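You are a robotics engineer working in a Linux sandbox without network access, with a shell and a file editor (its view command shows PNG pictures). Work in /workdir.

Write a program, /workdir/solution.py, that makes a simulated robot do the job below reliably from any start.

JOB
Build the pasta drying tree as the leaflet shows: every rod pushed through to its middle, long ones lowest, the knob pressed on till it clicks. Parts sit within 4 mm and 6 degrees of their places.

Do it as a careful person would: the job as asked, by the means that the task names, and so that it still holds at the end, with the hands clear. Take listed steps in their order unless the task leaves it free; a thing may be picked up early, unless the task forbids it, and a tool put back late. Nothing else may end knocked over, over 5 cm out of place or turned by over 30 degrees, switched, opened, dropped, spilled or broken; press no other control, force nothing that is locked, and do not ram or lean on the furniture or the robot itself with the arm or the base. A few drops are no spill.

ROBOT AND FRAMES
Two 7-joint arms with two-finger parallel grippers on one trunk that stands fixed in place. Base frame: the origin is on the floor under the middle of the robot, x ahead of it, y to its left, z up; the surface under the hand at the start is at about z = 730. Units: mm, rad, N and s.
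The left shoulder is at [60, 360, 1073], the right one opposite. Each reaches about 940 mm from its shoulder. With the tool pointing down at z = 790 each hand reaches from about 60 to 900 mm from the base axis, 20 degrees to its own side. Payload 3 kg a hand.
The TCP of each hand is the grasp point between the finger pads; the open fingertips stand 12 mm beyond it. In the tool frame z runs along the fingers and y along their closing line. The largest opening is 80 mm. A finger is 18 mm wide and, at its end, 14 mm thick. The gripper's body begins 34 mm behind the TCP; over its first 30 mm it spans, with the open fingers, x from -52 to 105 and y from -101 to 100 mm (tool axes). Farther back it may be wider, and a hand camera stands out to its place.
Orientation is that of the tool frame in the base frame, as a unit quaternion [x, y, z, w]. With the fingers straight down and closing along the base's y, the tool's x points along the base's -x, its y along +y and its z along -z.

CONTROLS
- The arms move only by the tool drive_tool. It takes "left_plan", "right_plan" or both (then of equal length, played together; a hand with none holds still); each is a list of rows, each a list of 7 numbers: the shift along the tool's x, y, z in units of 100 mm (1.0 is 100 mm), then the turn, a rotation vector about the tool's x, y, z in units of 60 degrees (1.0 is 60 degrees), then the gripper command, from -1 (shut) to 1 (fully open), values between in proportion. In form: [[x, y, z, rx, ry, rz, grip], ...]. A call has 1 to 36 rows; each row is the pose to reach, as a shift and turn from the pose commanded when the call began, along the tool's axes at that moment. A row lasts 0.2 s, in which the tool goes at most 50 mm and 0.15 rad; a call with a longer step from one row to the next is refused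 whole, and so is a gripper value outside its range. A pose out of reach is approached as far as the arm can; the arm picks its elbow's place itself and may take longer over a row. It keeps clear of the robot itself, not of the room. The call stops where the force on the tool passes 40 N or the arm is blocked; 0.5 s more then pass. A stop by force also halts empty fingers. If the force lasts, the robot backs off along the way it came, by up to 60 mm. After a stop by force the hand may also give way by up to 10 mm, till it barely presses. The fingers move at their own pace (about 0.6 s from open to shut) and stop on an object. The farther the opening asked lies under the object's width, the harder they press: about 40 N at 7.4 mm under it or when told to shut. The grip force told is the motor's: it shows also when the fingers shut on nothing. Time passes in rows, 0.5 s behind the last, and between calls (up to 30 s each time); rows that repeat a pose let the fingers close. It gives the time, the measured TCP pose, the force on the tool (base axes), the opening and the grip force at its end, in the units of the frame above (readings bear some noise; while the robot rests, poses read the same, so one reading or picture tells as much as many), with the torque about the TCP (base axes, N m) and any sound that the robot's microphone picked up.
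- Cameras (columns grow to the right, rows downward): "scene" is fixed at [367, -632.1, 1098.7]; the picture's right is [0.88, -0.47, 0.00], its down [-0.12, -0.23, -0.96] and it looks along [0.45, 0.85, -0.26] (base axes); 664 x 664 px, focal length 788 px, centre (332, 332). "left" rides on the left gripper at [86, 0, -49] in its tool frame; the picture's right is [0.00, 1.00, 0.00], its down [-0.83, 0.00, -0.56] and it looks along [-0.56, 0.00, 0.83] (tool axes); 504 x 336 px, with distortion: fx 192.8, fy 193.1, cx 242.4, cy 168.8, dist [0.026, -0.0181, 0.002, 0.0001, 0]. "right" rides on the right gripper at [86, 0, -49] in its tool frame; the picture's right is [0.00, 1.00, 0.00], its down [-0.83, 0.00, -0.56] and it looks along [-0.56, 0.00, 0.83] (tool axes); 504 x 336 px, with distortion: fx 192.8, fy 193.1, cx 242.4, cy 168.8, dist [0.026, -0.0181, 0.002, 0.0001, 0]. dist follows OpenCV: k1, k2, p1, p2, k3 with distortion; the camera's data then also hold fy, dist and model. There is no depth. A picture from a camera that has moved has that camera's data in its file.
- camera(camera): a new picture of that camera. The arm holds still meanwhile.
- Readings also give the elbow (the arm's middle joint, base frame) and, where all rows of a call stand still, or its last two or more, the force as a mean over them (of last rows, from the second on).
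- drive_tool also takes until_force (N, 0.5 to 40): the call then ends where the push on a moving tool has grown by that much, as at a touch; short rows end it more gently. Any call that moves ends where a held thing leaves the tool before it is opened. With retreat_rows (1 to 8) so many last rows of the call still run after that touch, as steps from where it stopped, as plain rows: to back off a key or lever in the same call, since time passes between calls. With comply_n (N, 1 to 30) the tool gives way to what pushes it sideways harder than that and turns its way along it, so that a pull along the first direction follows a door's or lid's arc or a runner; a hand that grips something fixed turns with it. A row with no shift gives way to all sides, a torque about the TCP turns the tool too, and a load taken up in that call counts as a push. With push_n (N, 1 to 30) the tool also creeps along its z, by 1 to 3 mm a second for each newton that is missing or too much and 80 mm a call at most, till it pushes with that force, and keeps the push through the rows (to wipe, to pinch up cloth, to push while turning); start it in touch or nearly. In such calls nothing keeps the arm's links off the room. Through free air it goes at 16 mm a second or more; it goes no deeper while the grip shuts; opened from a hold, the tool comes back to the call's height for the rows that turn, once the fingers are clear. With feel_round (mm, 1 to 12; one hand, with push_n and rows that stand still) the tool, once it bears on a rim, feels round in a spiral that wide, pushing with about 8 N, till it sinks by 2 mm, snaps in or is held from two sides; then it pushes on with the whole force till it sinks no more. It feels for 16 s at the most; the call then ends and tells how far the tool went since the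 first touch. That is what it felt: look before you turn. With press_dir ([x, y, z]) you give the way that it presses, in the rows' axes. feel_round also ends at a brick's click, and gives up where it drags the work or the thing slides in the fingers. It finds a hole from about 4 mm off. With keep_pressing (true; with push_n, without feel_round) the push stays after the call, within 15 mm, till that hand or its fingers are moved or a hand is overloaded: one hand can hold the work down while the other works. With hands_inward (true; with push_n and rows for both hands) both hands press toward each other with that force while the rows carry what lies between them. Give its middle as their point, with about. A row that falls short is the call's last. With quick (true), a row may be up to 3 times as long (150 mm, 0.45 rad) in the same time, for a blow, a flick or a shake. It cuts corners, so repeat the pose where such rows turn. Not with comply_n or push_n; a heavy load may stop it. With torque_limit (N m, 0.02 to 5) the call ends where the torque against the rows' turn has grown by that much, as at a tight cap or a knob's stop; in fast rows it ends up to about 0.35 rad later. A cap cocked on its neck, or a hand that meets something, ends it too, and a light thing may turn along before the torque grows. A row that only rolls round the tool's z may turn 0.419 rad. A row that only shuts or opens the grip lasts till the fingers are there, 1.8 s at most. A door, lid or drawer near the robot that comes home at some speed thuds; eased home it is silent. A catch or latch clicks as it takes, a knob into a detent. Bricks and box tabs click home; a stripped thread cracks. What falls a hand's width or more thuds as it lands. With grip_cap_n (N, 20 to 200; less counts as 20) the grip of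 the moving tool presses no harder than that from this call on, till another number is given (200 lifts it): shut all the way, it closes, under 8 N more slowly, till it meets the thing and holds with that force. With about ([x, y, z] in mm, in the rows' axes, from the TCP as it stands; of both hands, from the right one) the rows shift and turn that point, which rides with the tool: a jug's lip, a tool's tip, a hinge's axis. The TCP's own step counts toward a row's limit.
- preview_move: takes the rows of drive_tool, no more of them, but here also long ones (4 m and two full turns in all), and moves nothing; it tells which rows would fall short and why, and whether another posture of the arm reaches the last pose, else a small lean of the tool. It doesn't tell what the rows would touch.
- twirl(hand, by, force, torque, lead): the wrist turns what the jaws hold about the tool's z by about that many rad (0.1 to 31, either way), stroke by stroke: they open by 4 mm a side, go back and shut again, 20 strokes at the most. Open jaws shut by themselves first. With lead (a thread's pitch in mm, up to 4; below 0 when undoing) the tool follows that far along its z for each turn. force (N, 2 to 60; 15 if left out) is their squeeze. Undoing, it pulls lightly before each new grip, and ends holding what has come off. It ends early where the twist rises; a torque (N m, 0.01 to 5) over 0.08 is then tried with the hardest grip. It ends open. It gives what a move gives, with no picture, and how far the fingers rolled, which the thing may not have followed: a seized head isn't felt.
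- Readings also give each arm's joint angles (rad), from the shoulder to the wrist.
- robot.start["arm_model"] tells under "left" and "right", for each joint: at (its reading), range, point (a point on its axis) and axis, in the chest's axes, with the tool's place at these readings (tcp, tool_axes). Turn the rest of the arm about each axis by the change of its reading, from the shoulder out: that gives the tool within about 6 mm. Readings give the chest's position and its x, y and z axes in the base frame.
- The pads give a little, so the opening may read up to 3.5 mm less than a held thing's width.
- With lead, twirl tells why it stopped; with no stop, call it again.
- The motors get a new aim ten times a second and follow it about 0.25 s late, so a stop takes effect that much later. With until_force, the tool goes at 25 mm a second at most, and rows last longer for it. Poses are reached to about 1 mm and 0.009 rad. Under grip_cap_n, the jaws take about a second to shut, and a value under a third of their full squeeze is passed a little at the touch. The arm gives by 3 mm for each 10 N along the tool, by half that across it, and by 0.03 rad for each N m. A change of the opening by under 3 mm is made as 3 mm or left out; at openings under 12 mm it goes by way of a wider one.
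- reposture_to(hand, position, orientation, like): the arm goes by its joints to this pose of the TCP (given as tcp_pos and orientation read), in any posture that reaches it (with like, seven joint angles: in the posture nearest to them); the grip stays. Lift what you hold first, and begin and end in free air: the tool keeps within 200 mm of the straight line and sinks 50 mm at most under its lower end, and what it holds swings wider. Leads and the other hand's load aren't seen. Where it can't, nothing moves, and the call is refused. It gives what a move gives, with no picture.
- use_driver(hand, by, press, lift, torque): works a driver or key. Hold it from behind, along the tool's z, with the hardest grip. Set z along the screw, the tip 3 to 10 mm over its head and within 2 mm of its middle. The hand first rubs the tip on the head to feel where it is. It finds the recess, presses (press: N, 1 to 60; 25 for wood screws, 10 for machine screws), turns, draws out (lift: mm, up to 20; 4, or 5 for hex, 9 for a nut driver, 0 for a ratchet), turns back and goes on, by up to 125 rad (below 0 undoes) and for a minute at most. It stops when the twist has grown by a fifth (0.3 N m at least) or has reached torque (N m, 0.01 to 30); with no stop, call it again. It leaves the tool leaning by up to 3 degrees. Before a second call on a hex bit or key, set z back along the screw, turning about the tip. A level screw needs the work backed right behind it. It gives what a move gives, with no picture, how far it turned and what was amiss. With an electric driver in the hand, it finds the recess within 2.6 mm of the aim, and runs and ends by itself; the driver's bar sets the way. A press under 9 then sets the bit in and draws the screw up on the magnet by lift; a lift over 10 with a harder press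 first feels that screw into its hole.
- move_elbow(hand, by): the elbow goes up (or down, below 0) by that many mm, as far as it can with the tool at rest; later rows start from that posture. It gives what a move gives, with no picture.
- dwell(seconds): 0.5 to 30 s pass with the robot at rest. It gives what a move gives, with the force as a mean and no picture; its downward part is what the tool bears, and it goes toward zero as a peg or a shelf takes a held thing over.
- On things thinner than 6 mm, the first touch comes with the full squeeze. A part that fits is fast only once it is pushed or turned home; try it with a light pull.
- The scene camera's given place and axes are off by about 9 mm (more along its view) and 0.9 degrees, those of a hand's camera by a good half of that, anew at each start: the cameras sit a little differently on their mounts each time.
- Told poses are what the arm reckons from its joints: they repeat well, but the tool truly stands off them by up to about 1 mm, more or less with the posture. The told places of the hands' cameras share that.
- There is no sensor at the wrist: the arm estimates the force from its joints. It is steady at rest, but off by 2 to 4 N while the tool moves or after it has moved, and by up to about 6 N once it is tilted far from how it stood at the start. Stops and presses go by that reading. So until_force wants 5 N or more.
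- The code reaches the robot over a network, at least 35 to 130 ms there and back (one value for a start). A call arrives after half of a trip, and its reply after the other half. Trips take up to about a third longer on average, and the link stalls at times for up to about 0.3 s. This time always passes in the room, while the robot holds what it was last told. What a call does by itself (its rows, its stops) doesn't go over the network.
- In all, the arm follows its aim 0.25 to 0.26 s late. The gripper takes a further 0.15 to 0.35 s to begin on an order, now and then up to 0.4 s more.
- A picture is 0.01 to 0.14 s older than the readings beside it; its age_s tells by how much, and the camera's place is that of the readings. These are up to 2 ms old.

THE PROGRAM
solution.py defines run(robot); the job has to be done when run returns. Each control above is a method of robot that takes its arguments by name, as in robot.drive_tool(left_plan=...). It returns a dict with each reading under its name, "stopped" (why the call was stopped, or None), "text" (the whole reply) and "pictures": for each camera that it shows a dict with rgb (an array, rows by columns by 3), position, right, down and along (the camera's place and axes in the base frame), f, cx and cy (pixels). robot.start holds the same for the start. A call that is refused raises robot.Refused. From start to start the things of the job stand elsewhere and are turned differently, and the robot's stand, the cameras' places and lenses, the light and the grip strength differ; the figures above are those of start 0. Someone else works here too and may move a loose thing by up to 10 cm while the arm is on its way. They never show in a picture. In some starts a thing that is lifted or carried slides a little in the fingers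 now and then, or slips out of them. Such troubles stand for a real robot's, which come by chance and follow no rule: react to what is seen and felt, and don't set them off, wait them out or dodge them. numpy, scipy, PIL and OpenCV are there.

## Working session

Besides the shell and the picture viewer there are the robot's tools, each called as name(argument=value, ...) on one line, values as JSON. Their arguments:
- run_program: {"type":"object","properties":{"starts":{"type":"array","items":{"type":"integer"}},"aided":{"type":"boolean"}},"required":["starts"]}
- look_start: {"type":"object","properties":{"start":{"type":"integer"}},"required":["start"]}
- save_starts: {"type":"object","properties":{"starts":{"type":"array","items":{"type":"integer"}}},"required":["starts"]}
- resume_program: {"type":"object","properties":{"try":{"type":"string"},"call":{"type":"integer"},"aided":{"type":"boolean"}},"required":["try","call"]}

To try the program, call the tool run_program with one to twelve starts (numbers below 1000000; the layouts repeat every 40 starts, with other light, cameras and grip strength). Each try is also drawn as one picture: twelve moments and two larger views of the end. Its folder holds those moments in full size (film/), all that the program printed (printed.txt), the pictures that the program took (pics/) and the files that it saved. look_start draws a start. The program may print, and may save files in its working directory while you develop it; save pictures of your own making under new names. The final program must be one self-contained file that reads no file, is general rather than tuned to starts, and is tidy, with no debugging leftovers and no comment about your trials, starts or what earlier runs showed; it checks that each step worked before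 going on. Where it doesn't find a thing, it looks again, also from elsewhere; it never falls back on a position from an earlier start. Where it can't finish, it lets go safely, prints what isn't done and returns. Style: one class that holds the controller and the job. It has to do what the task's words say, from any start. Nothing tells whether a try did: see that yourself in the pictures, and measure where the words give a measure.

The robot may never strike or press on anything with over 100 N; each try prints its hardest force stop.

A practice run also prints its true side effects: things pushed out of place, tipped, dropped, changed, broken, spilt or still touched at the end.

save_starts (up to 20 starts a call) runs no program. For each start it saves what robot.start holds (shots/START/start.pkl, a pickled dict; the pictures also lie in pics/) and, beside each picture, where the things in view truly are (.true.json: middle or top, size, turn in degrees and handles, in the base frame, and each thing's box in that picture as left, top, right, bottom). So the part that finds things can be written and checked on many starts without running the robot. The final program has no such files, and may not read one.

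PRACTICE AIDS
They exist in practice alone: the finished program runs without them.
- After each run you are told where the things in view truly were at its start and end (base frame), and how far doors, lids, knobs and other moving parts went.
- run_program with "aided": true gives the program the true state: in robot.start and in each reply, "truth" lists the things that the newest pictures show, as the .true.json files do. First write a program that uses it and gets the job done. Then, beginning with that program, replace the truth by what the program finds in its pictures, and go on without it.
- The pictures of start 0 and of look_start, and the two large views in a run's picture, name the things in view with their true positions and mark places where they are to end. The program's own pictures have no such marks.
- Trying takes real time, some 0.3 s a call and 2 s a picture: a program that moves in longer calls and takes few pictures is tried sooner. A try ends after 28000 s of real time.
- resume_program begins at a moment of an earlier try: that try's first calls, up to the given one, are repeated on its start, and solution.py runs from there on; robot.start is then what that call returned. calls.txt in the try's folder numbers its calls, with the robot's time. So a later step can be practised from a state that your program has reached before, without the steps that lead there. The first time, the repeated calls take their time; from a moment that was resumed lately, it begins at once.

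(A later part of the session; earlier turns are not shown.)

```bash
cd /workdir; cat dev/p6_job.py
```

```text
    # ------------------------------------------------------------ handling parts

    def holds(self, arm, kind):
        low, high = GRIP_WIDTH[kind]
        return low < arm.width < high

    def take(self, plan):
        """Grasps a part as planned, following it with the hand's camera on the way down."""
        arm, part, grip = plan.arm, plan.part, plan.grasp.pose
        part.pose = plan.turned
        self.set_jaws(arm, plan.grasp.opening)
        self.approach(arm, plan)
        for back in (HOVER / 2, 0):
            views = self.look(arm.side, self.other(arm).side, "scene")
            score = max(refit(views, part, RESTING, self.parts), support(views[:1], part, self.parts)[0])
            distance, angle = apart(part.pose @ grip, plan.tools[1])
            if score < SEEN[part.kind] or distance > 12 or angle > 0.25:
                raise Setback(f"the {part.kind} part has been moved")
            goal = part.pose @ grip @ pose(-back * Z)
            if not self.line(arm, goal, 10, until_force=20 if part.kind == "post" else 12) and apart(arm.tool, goal)[0] > 5:
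                plan.grasp.cost += 3
                raise Setback(f"the hand did not get down to the {part.kind} part")
        self.set_jaws(arm, 0)
        if not self.holds(arm, part.kind):
            plan.grasp.cost += 3
            raise Setback(f"the fingers missed the {part.kind} part")
        part.pose, part.hand, arm.held, arm.origin = inv(grip), arm, part, arm.aim
        loosened(part)

    def lift(self, plan):
        """Lifts what the hand has grasped and sees how a rod or the post sits in the fingers."""
        arm, part, planned = plan.arm, plan.part, plan.part.pose
        way = (plan.tools[2] - plan.tools[1])[:3, 3]
        if not self.line(arm, shifted(arm.aim, way), 12) or not self.holds(arm, part.kind):
            raise Setback(f"the {part.kind} part did not come up")
        if part.kind != "knob" and refit(self.look(*CAMERAS), part, FREE, self.parts) < SEEN[part.kind]:
            part.pose = planned
        before, now = (np.linalg.norm(np.cross(T[:3, 3], T[:3, 2])) for T in (planned, part.pose))
        if part.kind in ROD_LENGTH and now > max(before + 3, 10):
            self.line(arm, arm.origin, 10, until_force=6)
            self.let_go(arm)
            raise Setback(f"the {part.kind} part has slid to the fingertips")

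    def let_go(self, arm):
        if arm.held is not None:
            arm.held.pose = arm.tool @ arm.held.pose
            arm.held.hand = arm.held = None
        self.set_jaws(arm, max(arm.width + 18, arm.opening, 28))
        self.withdraw(arm)

    def plan_held(self, arm, seats):
        return self.plan_placing(arm, inv(arm.held.pose), arm.width + 18, seats, self.obstacles(arm, [self.other(arm)]))[0]

    def lay_down(self, arm, seats=None):
        """Lays the held part on one of the seats; else on a free place of the board, or a rod where it came from."""
        origin = arm.origin @ arm.held.pose
        back = SimpleNamespace(pose=shifted(origin, 12 * Z), start=shifted(origin, LIFT * Z), cost=12 * (arm.held.kind not in ROD_LENGTH))
        plan = self.plan_held(arm, seats or [back, *self.resting_seats(arm.held)])
        if plan is None:
            raise Setback(f"there is no place to lay the {arm.held.kind} part down")
        self.approach(arm, plan)
        self.line(arm, shifted(plan.tools[1], -15 * Z), 10, until_force=6)
        self.let_go(arm)

    def move_over(self, part):
        """Lays a part where it can be grasped better."""
        seats = self.resting_seats(part)
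        plan, _ = self.plan_picking(part, seats)
        if plan is None:
            raise Setback(f"no hand can get at the {part.kind} part")
        self.take(plan)
        self.lift(plan)
        self.lay_down(plan.arm, seats)
        refit(self.look(*CAMERAS), part, FREE, self.parts)

    def align(self, step, arm, seat, earlier):
        """Steers the held part to just before its hole, in line with it. Gives how far out it then is."""
        part, out = arm.held, step.depth + 6
        for trial in range(6):
            # Most of the tool's error is new with each move, so the part is reckoned from near the aim.
            now = between(arm.aim, arm.tool, 0.3) @ inv(arm.tool) @ self.measure(step, part, trial == 0, earlier)
            goal = self.find(step.base).pose @ seat @ pose(out * Z)
            if step.kind in ROUND:
                goal = frame(goal[:3, 3], goal[:3, 2], now[:3, 0])
            lead = pose(-Z * (step.depth - POST_HALF if step.kind in ROD_LENGTH else TENON_LENGTH * (step.kind == "post")))
            miss = step_of(inv(goal @ lead) @ now @ lead)
            slack = 0.5 + 0.3 * trial
            aside, askew = np.linalg.norm(miss[:2]), np.linalg.norm(miss[3:]) / (4 if step.kind == "knob" else 1)
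            if aside < slack and askew < slack * DEG and abs(miss[2]) < 3:
                return out + miss[2]
            tool = between(now, goal, 0.7 if trial > 1 else 1) @ inv(now) @ arm.aim
            path = self.sweep(arm, arm.q, [tool, shifted(tool, -out * goal[:3, 2])])
            if path is None or self.room(arm, path, hand_balls(arm.width), self.obstacles(arm, [self.other(arm)])).min() < 0:
                raise Setback(f"the {part.kind} part has turned too far in the fingers")
            if not self.line(arm, tool, 8, until_force=10):
                raise Setback(f"the hand stopped on its way to the {step.base}")
        raise Setback(f"the {part.kind} part does not come into line")

    def slide(self, step, arm, axis, out, goal):
        """Slides the held part along the axis from so far out to the goal. Gives how far out it then is."""
        self.line(arm, shifted(arm.aim, (goal - out) * axis), 6, until_force=7 if step.kind in ROD_LENGTH else 12)
        return self.standing_out(step, arm, axis)

    def feel_in(self, step, arm, axis):
        """Feels round for the hole with a held part that bears on its rim. Gives how far out it then is."""
        self.drive(arm, [arm.aim] * 2, push_n=10, feel_round=3, press_dir=(-axis @ arm.aim[:3, :3]).tolist())
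        arm.aim = arm.tool
        return self.standing_out(step, arm, axis)

    def standing_out(self, step, arm, axis):
        if not self.holds(arm, step.kind):
            raise Setback(f"the {step.kind} part has slipped out")
        now = self.measure(step, arm.held)
        return (now - self.find(step.base).pose @ step.place)[:3, 3] @ axis

    def enter(self, step, arm):
        """Brings the held part to its hole and a little way into it. Gives the way out and how far out it is."""
        plan = self.plan_held(arm, self.seats_for(step, arm.held))
        if plan is None:
            raise Setback(f"the {step.kind} part can't be put in with this grasp")
        base = self.find(step.base)
        seat = inv(base.pose) @ plan.seat.pose
        self.approach(arm, plan)
        self.watch(step, arm)
        for trial in range(3):
            earlier = []
            if trial or step.kind == "knob":
                earlier = self.look(self.other(arm).side)
                self.watch(step, arm, anew=True)
            out = self.align(step, arm, seat, earlier)
            axis, clear = (base.pose @ seat)[:3, 2], arm.aim
            try:
                out = self.slide(step, arm, axis, out, step.depth - 8)
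                if step.kind == "post" and out > step.depth - 6:
                    out = self.feel_in(step, arm, axis)
                elif step.depth - 4.5 < out < step.depth - 2:  # The post gives within its play before a part slides.
                    out = self.slide(step, arm, axis, out, out - 6)
                if out < step.depth - 4.5:
                    return axis, out
            except Setback:
                self.line(arm, shifted(clear, 10 * axis), 6)
                raise
            self.line(arm, shifted(clear, 10 * axis), 6)
            arm.aim = arm.tool
        raise Setback(f"the {step.kind} part does not go into its hole")

    def push_home(self, step, arm, axis, out):
        """Pushes a part that has entered its hole to its place, and the knob on till it clicks."""
        if step.kind == "knob":
            self.line(arm, shifted(arm.aim, -out * axis), 3)
            for _ in range(7):
                if self.clicked or arm.force @ axis > 28 or not self.line(arm, shifted(arm.aim, -3 * axis), 3):
                    break
            self.line(arm, shifted(arm.aim, max((arm.tool - arm.aim)[:3, 3] @ axis - 2, 0) * axis), 5)
            return
        beyond, halts = 2.0 * (step.kind == "post"), 0
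        while abs(out) > 0.8 + beyond / 4 and halts < 3:
            goal = np.sign(out) * max(abs(out) - 50, -beyond)
            before, out = out, self.slide(step, arm, axis, out, goal)
            halts += abs(out - goal) > 4 or abs(before) < 4

    def press_knob(self, knob):
        """Presses on the knob's tip with shut fingers."""
        tip = apply(knob.pose, KNOB_OUTLINE[-1, 0] * Z)
        seats = [SimpleNamespace(pose=T, start=shifted(T, 30 * Z), cost=lean / 0.2)
                 for way, lean in itertools.product(ring(8), (0, 0.2, 0.4)) for T in [frame(tip, -Z, way) @ turn(Y, lean)]]
        options = [(self.plan_placing(arm, pose(-12 * Z), 0, seats, self.obstacles(arm, (knob, self.other(arm)))), arm)
                   for arm in self.arms.values()]
        (plan, _), arm = min(options, key=lambda option: option[0][1])
        if plan is None:
            raise Setback("no hand can press on the knob")
        self.set_jaws(arm, 0)
        self.approach(arm, plan)
        self.line(arm, shifted(plan.tools[1], -25 * Z), 3, until_force=34)
        self.clicked |= arm.force[2] > 30
        self.line(arm, shifted(arm.aim, 50 * Z), 10)

    # ------------------------------------------------------------ the job

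    def part_in(self, step):
        """The resting part that is in this step's hole, and how far it stands out."""
        for base, part in itertools.product(self.parts, repeat=2):
            if (base.kind, part.kind) == (step.base, step.kind) and base.hand is None and part.hand is None:
                out, aside, angle = misfit(step, base.pose, part.pose)
                if abs(out) < step.depth - 2 and aside < 4 and angle < (14 if step.kind == "knob" else 6) * DEG:
                    return part, out
        return None, np.inf

    def is_done(self, step):
        return abs(self.part_in(step)[1]) < 2.8 and (self.clicked or step.kind != "knob")

    def fetch(self, step):
        """Lifts a loose part for a step in a grasp that suits its place. Gives the plan."""
        for arm in self.arms.values():
            if arm.held is not None:
                self.lay_down(arm)
        used = [self.part_in(other)[0] for other in STEPS]
        loose = [part for part in self.parts if part.kind == step.kind and not among(part, used)]
        if not loose:
            raise Setback(f"the {step.kind} part is not to be seen")
        for _ in range(3):
            plan, _ = min((self.plan_picking(part, self.seats_for(step, part)) for part in loose), key=lambda option: option[1])
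            if plan is not None:
                self.take(plan)
                self.lift(plan)
                return plan
            self.move_over(loose[0])
        raise Setback(f"the {step.kind} part can't be grasped")

    def knob_is_free(self, knob):
        """Whether a hand will still get at the knob with ease once the post and the rods are in."""
        resting, foot = self.parts, self.find("foot").pose
        self.parts = [part for part in resting if part.kind not in ("post", *ROD_LENGTH)]
        self.parts += [new_part(step.kind, foot @ step.place) for step in STEPS[:-1]]
        cost = self.plan_picking(knob, self.seats_for(STEPS[-1], knob))[1]
        self.parts = resting
        return cost < 6.5

    def free_knob(self):
        """Moves the knob aside if the tree would be in its way."""
        knob = next((part for part in self.parts if part.kind == "knob"), None)
        if knob and not self.part_in(STEPS[-1])[0] and all(arm.held is None for arm in self.arms.values()):
            while self.knob_moves < 4 and not self.knob_is_free(knob):
                self.knob_moves += 1
                self.move_over(knob)

    def do(self, step):
        """Does one step, or mends it where the part is in its hole but not home."""
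        part, out = self.part_in(step)
        if part is None:
            self.clicked &= step.kind != "knob"
            plan = self.fetch(step)
            arm = plan.arm
            try:
                axis, out = self.enter(step, arm)
            except Setback:
                for choice in (arm, plan.grasp):
                    choice.cost += 1.5 * self.holds(arm, step.kind)
                raise
            arm.cost = self.other(arm).cost = 0.0
        elif step.kind == "knob":
            return self.press_knob(part)
        else:
            axis = (self.find(step.base).pose @ step.place)[:3, 2]
            plan, _ = self.plan_picking(part, shift=-out * axis)
            if plan is None:
                raise Setback(f"no hand can get at the {step.kind} part")
            arm = plan.arm
            self.take(plan)
        held = arm.held
        try:
            if part is not None:
                self.watch(step, arm)
            self.push_home(step, arm, axis, out)
        finally:
            self.let_go(arm)
        self.measure(step, held)

    def recover(self):
        """After a setback: an empty hand opens and draws back, and a loaded one lays its part down."""
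        for arm in sorted(self.arms.values(), key=lambda arm: arm.held is not None):
            self.set_jaws(arm, arm.opening)
            if arm.held is not None and self.holds(arm, arm.held.kind):
                with contextlib.suppress(Setback):
                    self.lay_down(arm)
                self.set_jaws(arm, arm.opening)
                if arm.held is None or self.holds(arm, arm.held.kind):
                    continue
            self.let_go(arm)

    def run(self):
        best, stalls = -1, 0
        for attempt in range(30):
            try:
                self.survey(attempt)
                if all(map(self.is_done, STEPS)):
                    break
                if not self.is_done(STEPS[1]):
                    self.free_knob()
                for step in STEPS:
                    for _ in range(3):
                        if not self.is_done(step):
                            self.do(step)
                    if not self.is_done(step):
                        raise Setback(f"{step.name} did not work")
            except (Setback, self.robot.Refused) as setback:
                print(f"Setback: {setback}; looking again.")
                self.recover()
            done = sum(map(self.is_done, STEPS))
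            best, stalls = max(best, done), (stalls + 1) * (done <= best)
            if stalls == 7:
                break
        self.finish()

    def finish(self):
        """Lowers and lets go what is still held, takes the hands clear and tells what is not done."""
        for arm in self.arms.values():
            if arm.held is not None:
                self.line(arm, shifted(arm.aim, (TABLE_Z - arm.aim[2, 3]) * Z), 10, until_force=6)
                self.let_go(arm)
            try:
                self.park(arm)
            except Setback as setback:
                print(f"While clearing the hands: {setback}.")
        undone = [step.name for step in STEPS if not self.is_done(step)]
        print("Not done: " + "; ".join(undone) if undone else "The drying tree is built.")


def run(robot):
    PastaTree(robot).run()
```

```bash
cd /workdir; cat dev/p3_motion.py dev/p4_look.py
```

```text
class PastaTree:
    """The controller of both arms and the job."""

    def __init__(self, robot):
        self.robot = robot
        self.random = np.random.default_rng(0)
        self.arms = {}
        for side in SIDES:
            model = robot.start["arm_model"][side]
            ends = np.array(model["range"]) * JOINT_SIGN[side][:, None]
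            self.arms[side] = SimpleNamespace(
                side=side, shoulder=np.add(model["point"][0], robot.start["chest position"]),
                low=ends.min(1) + 0.04, high=ends.max(1) - 0.04, opening=80.0, held=None, origin=None, cost=0.0)
        self.clicked = False
        self.knob_moves = 0
        self.take_readings(robot.start)
        for arm in self.arms.values():
            arm.aim = arm.tool
        self.cameras = {name: SimpleNamespace(pose=T, told=T, gain=1.0) for name, T in
                        (("left", MOUNT), ("right", MOUNT), ("scene", told_pose(robot.start["pictures"]["scene"])))}
        self.parts = []
        self.keep_out = []
        self.near_edge = 0.0
        self.fixtures = [block(np.eye(4), (700, 0, TABLE_Z - 200), (1500, 1500, 200))]

    # ------------------------------------------------------------ driving the arms

    def take_readings(self, reply):
        self.reply = reply
        self.clicked |= bool(re.search(r"heard:.*(snap|click)", reply["text"]))
        for side, arm in self.arms.items():
            arm.tool = pose(reply[side + "_tcp_pos"], Rotation.from_quat(reply[side + "_orientation"]).as_matrix())
            arm.q = np.array(reply[side + "_joint angles"]) * JOINT_SIGN[side]
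            arm.width = reply[side + "_gripper_width"]
            arm.force = np.array(reply[side + "_wrist_force"])

    def drive(self, arm, tools, **options):
        """Plays these tool poses as rows. Tells whether the arm got through them."""
        for first in range(0, len(tools), 36):
            rows = [[*(step_of(inv(arm.aim) @ tool) / np.repeat((100, 60 * DEG), 3)).tolist(), arm.opening / 40 - 1]
                    for tool in tools[first:first + 36]]
            self.take_readings(self.robot.drive_tool(**{arm.side + "_plan": rows}, **options))
            if self.reply["stopped"] or "out of reach" in self.reply["text"]:
                arm.aim = arm.tool
                return False
            arm.aim = tools[first:first + 36][-1]
        return True

    @staticmethod
    def straight(start, end, stride=30.0):
        distance, angle = apart(start, end)
        count = int(np.ceil(max(distance / stride, angle / (stride * 0.004), 1e-6)))
        return [between(start, end, (k + 1) / count) for k in range(count)]

    def line(self, arm, tool, stride=30.0, **options):
        return self.drive(arm, self.straight(arm.aim, tool, stride), **options)

    def set_jaws(self, arm, opening, **options):
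        arm.opening = float(np.clip(opening, 0, 80))
        self.drive(arm, [arm.aim] * 2, **options)

    # ------------------------------------------------------------ keeping clear

    def other(self, arm):
        return self.arms[SIDES[arm.side == "left"]]

    def obstacles(self, arm, without=()):
        """Everything that this arm has to keep clear of, as blocks; without names parts or the other arm."""
        blocks, other = self.fixtures + self.keep_out, self.other(arm)
        if not among(other, without):
            blocks = blocks + arm_blocks(other, other.q)
        for part in self.parts:
            if part is not arm.held and not among(part, without):
                blocks = blocks + part_blocks(part.kind, self.place_of(part))
        return blocks

    def place_of(self, part):
        """A part's pose in the base frame; that of a held part is kept in the tool's frame."""
        return part.pose if part.hand is None else part.hand.aim @ part.pose

    @staticmethod
    def hand_shape(arm):
        shape = hand_balls(max(arm.opening, arm.width))
        return shape if arm.held is None else np.r_[shape, moved_balls(arm.held.pose, part_balls(arm.held.kind))]

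    @staticmethod
    def room(arm, q, shape, blocks):
        """The clearance of the whole arm at these postures; the links get an extra allowance."""
        links = link_poses(arm.shoulder, q)
        return np.minimum(clearance(moved_balls(links[..., 7, :, :], shape), blocks),
                          clearance(arm_balls(links), blocks) - 5)

    def good_postures(self, arm, tool, blocks, near=None):
        """Clear postures for a tool pose with their costs, the best first."""
        q = postures(arm, tool)
        gap = clearance(arm_balls(link_poses(arm.shoulder, q)), blocks)
        cost = strain(arm, q) + (np.maximum(45 - gap, 0) / 30) ** 2
        if near is not None:
            cost = cost + 0.04 * ((q - near) ** 2).sum(1)
        order = [k for k in np.argsort(cost) if gap[k] > 12]
        return q[order], cost[order]

    def posture_for(self, arm, tools, blocks, near=None):
        """The best posture at the first of these poses from which the arm can follow the others."""
        candidates, costs = self.good_postures(arm, tools[0], blocks, near)
        steps = [T for a, b in zip(tools, tools[1:]) for T in self.straight(a, b, 40)]
        best, tried = (None, np.inf), []
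        for q, cost in zip(candidates, costs):
            if cost >= best[1] or len(tried) == 4:
                break
            if any(abs(q - other).max() < 0.4 for other in tried):
                continue
            tried.append(q)
            path = follow(arm, q, [tools[0]] + steps)
            if path is not None:
                gap = clearance(arm_balls(link_poses(arm.shoulder, path)), blocks).min()
                cost += strain(arm, path).max() - strain(arm, q) + tightness(gap - 8, 20)
                best = min(best, (q, cost), key=lambda pair: pair[1])
        return best

    def route(self, arm, goal):
        """Clear joint waypoints from here to the goal, or None; a load stays low and over the board if it can."""
        shape, blocks = self.hand_shape(arm), self.obstacles(arm)
        ends = np.array([arm.q, goal])
        end_tools = link_poses(arm.shoulder, ends)[:, 7]
        end_room = self.room(arm, ends, shape, blocks)
        nodes = list(ends)
        for q, tool in zip(ends, end_tools):
            for shift in (60 * Z, 140 * Z, 240 * Z, 120 * Z - 90 * X, -90 * tool[:3, 2], 80 * Z - 120 * tool[:3, 2]):
                path = follow(arm, q, self.straight(tool, shifted(tool, shift), 60))
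                nodes += [] if path is None else [path[-1]]
        pairs = np.array(nodes)[self.random.integers(len(nodes), size=(2, 200))]
        mixed = pairs[0] + (pairs[1] - pairs[0]) * self.random.random((200, 1))
        mixed += self.random.normal(size=mixed.shape) * self.random.uniform(0.05, 0.45, (200, 1))
        direct = np.linspace(arm.q, goal, 160)
        aside = np.linalg.pinv(jacobian(link_poses(arm.shoulder, direct)))[..., :3] @ self.random.normal(0, 0.22, (160, 3, 1))
        nodes = np.r_[nodes, np.clip(np.r_[mixed, direct + aside[..., 0]], arm.low + 0.1, arm.high - 0.1)]
        load = np.r_[0 * Z if arm.held is None else middle_of(arm.held.kind, arm.held.pose), 1]
        end_loads = end_tools[:, :3] @ load

        def is_clear(q, margin, over_table):
            tools = link_poses(arm.shoulder, q)[:, 7]
            away = np.linalg.norm(tools[:, None, :3, 3] - end_tools[:, :3, 3], axis=-1)
            clear = self.room(arm, q, shape, blocks) > np.minimum(margin, (end_room - 1.5 + 0.15 * away).min(1))
            if over_table:
                x, _, z = (tools[:, :3] @ load).T
                clear &= (x > min(end_loads[:, 0].min() - 25, self.near_edge)) & (z < end_loads[:, 2].max() + 130)
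            return clear

        for margin, care in [(25, 0), (15, 0)] if arm.held is None else [(25, 1), (22, 0.1), (15, 0)]:
            usable = nodes[is_clear(nodes, margin, care) | (np.arange(len(nodes)) < 2)]
            loads = link_poses(arm.shoulder, usable)[:, 7, :3] @ load
            risk = (np.maximum(loads[:, 2] - BOARD_Z, 80) / 150) ** 2 + (np.maximum(self.near_edge + 60 - loads[:, 0], 0) / 60) ** 2
            length = np.linalg.norm((usable[:, None] - usable) * (2, 2, 1.5, 1.5, 1, 1, 0.6), axis=-1) + 0.2
            length += care * cdist(loads, loads) * (risk[:, None] + risk) / 400

            @functools.cache
            def is_open(a, b):
                count = int(np.linalg.norm(usable[a] - usable[b]) / 0.03) + 3
                leg = np.linspace(usable[a], usable[b], count)
                return is_clear(leg[::5], margin, care).all() and is_clear(leg, margin, care).all()

            path = open_path(length, is_open, 80)
            if path is None and (short_legs := open_path(length ** 3, is_open, 200)):
                along = np.isin(np.arange(len(usable)), short_legs)
                path = open_path(length * np.outer(along, along), is_open, 200) or short_legs
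            if path:
                return usable[path[1:]]
        return None

    def travel(self, arm, goal, make_way=True):
        """Takes the arm through free air to a posture."""
        waypoints = self.route(arm, goal)
        if waypoints is None and make_way and self.other(arm).held is None:
            self.park(self.other(arm), make_way=False)
            waypoints = self.route(arm, goal)
        if waypoints is None:
            raise Setback(f"there is no clear way for the {arm.side} arm")
        self.pass_through(arm, waypoints)

    def pass_through(self, arm, waypoints):
        for start, end in zip([arm.q, *waypoints], waypoints):
            count = int(abs((end - start) * (1, 1, 1, 1, 0.8, 1, 0.5)).max() / 0.9) + 1
            for q in np.linspace(start, end, count + 1)[1:]:
                tool = link_poses(arm.shoulder, q)[7]
                try:
                    self.take_readings(self.robot.reposture_to(
                        hand=arm.side, position=tool[:3, 3].tolist(), like=(q * JOINT_SIGN[arm.side]).tolist(),
                        orientation=Rotation.from_matrix(tool[:3, :3]).as_quat().tolist()))
                    arm.aim = arm.tool if self.reply["stopped"] else tool
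                except self.robot.Refused:
                    count = int(abs(q - arm.q).max() / 0.04) + 1
                    self.drive(arm, list(link_poses(arm.shoulder, np.linspace(arm.q, q, count + 1)[1:])[:, 7]))
                if apart(arm.aim, tool)[0] > 5 or self.reply["stopped"]:
                    raise Setback(f"the {arm.side} arm stopped on its way: {self.reply['stopped']}")

    def park(self, arm, make_way=True):
        """Takes a hand up and aside; with a load it stays over the table."""
        side = np.sign(arm.shoulder[1])
        place = frame((430, 500 * side, 1110) if arm.held is None else (self.near_edge + 60, 300 * side, 1120), -Z, -X)
        if apart(arm.aim, place)[0] > 10:
            q, _ = self.posture_for(arm, [place], self.obstacles(arm, [self.other(arm)]), arm.q)
            if q is None:
                raise Setback(f"the {arm.side} arm can't get out of the way")
            self.travel(arm, q, make_way)

    def sweep(self, arm, q, tools):
        """The postures along straight lines from q through these poses, or None if the arm can't follow."""
        ends = [link_poses(arm.shoulder, q)[7], *tools]
        return follow(arm, q, [T for a, b in zip(ends, ends[1:]) for T in self.straight(a, b, 40)])

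    def approach(self, arm, plan):
        """Travels to where a plan begins, after the other arm has left the room that the plan needs."""
        other = self.other(arm)
        if self.room(arm, self.sweep(arm, plan.q, plan.tools), self.hand_shape(arm), arm_blocks(other, other.q)).min() < 20:
            self.park(other)
        self.travel(arm, plan.q)

    def withdraw(self, arm):
        """Draws an open hand back from whatever is near, along its fingers if that way is clear."""
        shape, blocks, back = self.hand_shape(arm), self.obstacles(arm), -arm.aim[:3, 2]

        def merit(tool):
            path = follow(arm, arm.q, np.linspace(arm.aim, tool, 9)[1:])
            return -np.inf if path is None else np.minimum(self.room(arm, path, shape, blocks), 2).sum()

        self.line(arm, max((shifted(arm.aim, HOVER * unit(way)) for way in (back, back + Z, Z, Z - X, -X)), key=merit), 15)

    def viewpoint(self, arm, sights, wishes, slopes, distance, reserved, unlike):
        """The posture in which a hand's camera looks from as near to one of the wished directions as it can.

        sights pairs points with the blocks that must not hide them; the camera aims at the first.
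        The hand keeps out of the reserved blocks and prefers to stand unlike the given tool poses.
        """
        shape, blocks, target = self.hand_shape(arm), [*self.obstacles(arm), *reserved], sights[0][0]
        options = []
        for bearing, slope, far in itertools.product(np.arange(0, 360, 15) * DEG, np.multiply(slopes, DEG), (1, 1.25, 1.6)):
            along = np.array((np.cos(slope) * np.cos(bearing), np.cos(slope) * np.sin(bearing), -np.sin(slope)))
            cost = (min(angle_between(along, wish) for wish in wishes) / 0.45) ** 2 + 2 * (far - 1)
            options.append((cost, frame(target - along * distance * far, along, np.cross(Z, along))))
        best = (None, np.inf)
        for cost, camera in sorted(options, key=lambda option: option[0]):
            if cost > min(best[1], 16):
                break
            lines = [(np.linspace(camera[:3, 3], point, 25)[:-4], screens) for point, screens in sights]
            if any(clearance(np.c_[line, np.full(len(line), 8.0)], screens) < 0 for line, screens in lines):
                continue
            for roll in np.arange(8) * 45 * DEG:
                tool = camera @ turn(Z, roll) @ turn(X, -5 * DEG) @ inv(self.cameras[arm.side].pose)
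                total = cost + sum(4 * np.exp(-(apart(tool, other)[1] / 0.9) ** 2) for other in unlike)
                if total < best[1] and clearance(moved_balls(tool, shape), blocks) > 28:
                    q, extra = self.good_postures(arm, tool, blocks, arm.q)
                    if len(q) and total + extra[0] < best[1]:
                        best = (q[0], total + extra[0])
        return best[0]

    def take_viewpoint(self, arm, sights, wishes, slopes, distance, reserved=(), unlike=()):
        """Takes the best viewpoint to which there is a clear way. Tells whether there was one."""
        for _ in range(4):
            q = self.viewpoint(arm, sights, wishes, slopes, distance, reserved, unlike)
            if q is None:
                break
            if (waypoints := self.route(arm, q)) is not None:
                self.pass_through(arm, waypoints)
                return True
            unlike = [*unlike, link_poses(arm.shoulder, q)[7]]
        return False

    # ------------------------------------------------------------ looking

    def views_of(self, pictures):
        stands = {"scene": SimpleNamespace(pose=np.eye(4), told=np.eye(4))}
        for side, arm in self.arms.items():
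            tool = told_pose(pictures[side]) @ inv(MOUNT) if side in pictures else arm.tool
            stands[side] = SimpleNamespace(pose=tool, told=tool)
        views = []
        for name, picture in pictures.items():
            screens = []
            for side, arm in self.arms.items():
                screens += finger_blocks(stands[side].pose, arm.width)
                if side != name:
                    palm, _, *rest = arm_blocks(arm, arm.q)
                    screens += [palm] + [(T, half, 0.75 * radius) for T, half, radius in rest]
            views.append(make_view(picture, [stands[name], self.cameras[name]], stands, screens))
        return views

    def look(self, *names):
        return self.views_of({name: self.robot.camera(camera=name)["pictures"][name] for name in names})

    def overview(self, middle, scatter):
        """Pictures of the whole board from high up, taken from places that are scattered by so much."""
        self.keep_out = [block(pose((middle[0], middle[1], TABLE_Z)), (150, 0, 132), (330, 520, 132))]
        views = []
        try:
            for arm in self.arms.values():
                side, been = np.sign(arm.shoulder[1]), [arm.aim]
                for place, wish in (((20, 120), (0.2, 0.4)), ((60, 150), (0, 0)), ((20, 170), (0.25, -0.6))):
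                    target = np.r_[middle[:2] + np.multiply(place, (1, side)) + self.random.uniform(-scatter, scatter, 2), BOARD_Z + 15]
                    sights = [(target, arm_blocks(self.other(arm), self.other(arm).q))]
                    if self.take_viewpoint(arm, sights, [(wish[0], wish[1] * side, -1)], range(35, 86, 10), 340, unlike=been):
                        been.append(arm.aim)
                        views += self.look(arm.side)
        finally:
            self.keep_out = []
        return views + self.look("scene")

    def calibrate(self, views, parts, reaches):
        """Finds where the cameras really sit, together with the places of these resting parts."""
        free = [(part, FLAT if part.kind in ("foot", "board") else FREE) for part in parts]
        free += [(camera, MOUNTED) for camera in self.cameras.values()]
        if reaches[0] < 5:
            free += [(view.chain[0], STAND) for view in views if view.chain[0] is not view.stands["scene"]]
        fit(views, parts, free, self.parts or parts, reaches)

    def aim_scene_camera(self, views, parts):
        """The scene camera may be far off what is told: fits it to these parts from several aims and keeps the best."""
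        scene, results = self.cameras["scene"], []
        views = [view for view in views if view.chain[-1] is scene][-1:]
        aims = itertools.product(np.linspace(-0.044, 0.044, 5), repeat=2)
        for scene.pose in [scene.pose, *(scene.told @ nudge((0, 0, 0, *aim, 0)) for aim in aims)]:
            fit(views, parts, [(scene, MOUNTED)], parts, (10, 6, 4, 3, 2))
            results.append((sum(support(views, part, parts)[0] for part in parts), scene.pose))
        scene.pose = max(results, key=lambda result: result[0])[1]

    def find_ground(self, views):
        """The board, the foot and the leaflet as the views show them; the first time the cameras are set by them."""
        board, foot = find_board(views), find_foot(views)
        if board is None or foot is None:
            return []
        if self.parts:
            standing = [part for part in self.parts if part.kind in KIT]
            fit(views, [board, foot], [(board, FLAT), (foot, FLAT)], [foot, *standing], (10, 8, 6, 4, 3, 2, 1.5))
            before = self.find("foot").pose
            foot.pose = min((foot.pose @ turn(Z, k * np.pi / 2) for k in range(4)), key=lambda T: apart(T, before)[1])
        else:
            close = [view for view in views if view.chain[-1] is not self.cameras["scene"]]
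            self.calibrate(close, [foot, board], (16, 12, 10, 8, 6, 4, 3, 2))
            self.aim_scene_camera(views, [foot, board])
            neutral = apply(foot.pose, np.r_[ring(20) * 35, ring(20) * 55, ring(40) * 125 - FOOT_HEIGHT * Z])
            for camera in self.cameras.values():
                balance_white([view for view in views if view.chain[-1] is camera], neutral)
            self.calibrate(views, [foot, board], (2, 1.5))
        if self.part_in(STEPS[0])[0] is None:
            foot.pose = max((foot.pose, foot.pose @ turn(Z, np.pi / 2)), key=lambda T: support(views, new_part("foot", T))[0])
        leaflet = find_leaflet(views) or next((part for part in self.parts if part.kind == "leaflet"), None)
        return [board, foot] + ([leaflet] if leaflet else [])

    def survey(self, attempt):
        """Looks the table over and finds every part anew; while one is missing, it looks again from elsewhere."""
        first = not self.parts
        if first:
            views = self.views_of(self.robot.start["pictures"])
            rough = find_foot(views) or find_board(views)
            middle = rough.pose[:3, 3] if rough else np.array((750.0, 0, 0))
        else:
            views, middle = [], self.find("board").pose[:3, 3]
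            for arm in sorted(self.arms.values(), key=lambda arm: arm.held is not None):
                self.park(arm)
        for scatter in (min(20 * attempt, 60), 100, 180):
            views = views[-7:] + self.overview(middle, scatter)
            found = self.find_ground(views)
            if not found:
                continue
            self.near_edge = found[0].pose[0, 3] - BOARD_HALF[0]
            known = [part for part in self.parts if part.kind in KIT]
            kept = [part for part in known if part.hand or refit(views, part, FREE, found + known) > FOUND[part.kind]]
            for kind, count in KIT.items():
                for part in kept:
                    if part.kind == kind and not any(other.kind == kind and same_place(part, other) for other in found):
                        found.append(part)
                missing = count - sum(part.kind == kind for part in found)
                if missing:
                    found += find_parts(views, kind, found)[:missing]
            self.parts = found
            if first:
                sharp = [part for part in found if part.kind not in ("leaflet", "knob")]
                self.aim_scene_camera(views, sharp)
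                self.calibrate(views, sharp, (2, 1.5))
            if sum(part.kind in KIT for part in found) == len(STEPS):
                return
        if not self.parts:
            raise Setback("the board and the foot are not to be seen")

    def watch(self, step, arm, anew=False):
        """Sets the free hand's camera to see from the side how the held part meets its place; anew, from elsewhere."""
        other, base = self.other(arm), self.find(step.base)
        now, place = self.place_of(arm.held), base.pose @ step.place
        way = place[:3, 3] - now[:3, 3]
        target = place[:3, 3] - (POST_HALF + 10) * unit(way) * (step.kind in ROD_LENGTH) + 10 * Z * (step.kind not in ROD_LENGTH)
        across = unit(np.cross(Z, way) if step.kind in ROD_LENGTH else arm.aim[:3, 1] * (1, 1, 0))
        across *= np.sign(across @ (target - other.shoulder))
        end = shifted(arm.aim, way)
        path = self.sweep(arm, arm.q, [end, end @ pose(-HOVER * Z)])
        reserved = part_blocks(step.kind, shifted(now, way)) + [shape for q in ([] if path is None else path) for shape in arm_blocks(arm, q)]
        leaflet = [shape for part in self.parts if part.kind == "leaflet" for shape in part_blocks(part.kind, part.pose)]
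        palm, _, *links = arm_blocks(arm, arm.q)
        sights = [(target, [palm, *links, *leaflet])]
        if step.kind in ROD_LENGTH and path is not None:
            outward = np.sign(place[:3, 2] @ (place - arm.aim)[:3, 3]) * place[:3, 2]
            sights.append((place[:3, 3] + 50 * outward, arm_blocks(arm, self.sweep(arm, arm.q, [end])[-1])))
        slopes = (0, 8, 16) if step.kind == "knob" else range(22, 73, 10)
        wishes = [across]
        if anew:
            last = unit((target - apply(other.aim, MOUNT[:3, 3])) * (1, 1, 0))
            wishes = [apply(turn(Z, side * (0.7 if step.kind in ROD_LENGTH else 1.4)), last) for side in (1, -1)]
        wishes = wishes - np.tan(slopes[0] * DEG) * Z
        if not any(self.take_viewpoint(other, sights[:count], wishes, slopes, distance, reserved)
                   for count, distance in ((2, 160), (1, 160), (1, 290))) and not anew:
            raise Setback(f"the {other.side} camera can't get a view")

    def measure(self, step, part, search=False, earlier=()):
        """Looks with all cameras at a part and at what takes it. Gives the part's pose in the base frame."""
        views = [*self.look(*CAMERAS), *earlier]
        bases = [self.find(kind) for kind in ("foot", "post") if kind in ("foot", step.base)]
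        square = min(bases[0].pose @ symmetries("post"), key=lambda T: apart(T, bases[-1].pose)[1])
        bases[-1].pose = pose(bases[-1].pose[:3, 3], square[:3, :3])
        free = [(base, STANDING[base.kind]) for base in bases] + [(stand, STAND) for view in views[:1] + list(earlier) for stand in view.stands.values()]
        before = part.pose
        for thorough in (search, True):
            if thorough:
                part.pose = before
                refit(views, part, FREE, self.parts)
            fit(views, [part, *bases], [loosened(part), *free], self.parts)
            if support(views, part, self.parts)[0] > SEEN[part.kind] and support(views, bases[-1], self.parts)[0] > STILL_THERE:
                return end_of(chain_of(part, views[0]))
        raise Setback(f"the {step.base} or the part for it is not where it should be")
```

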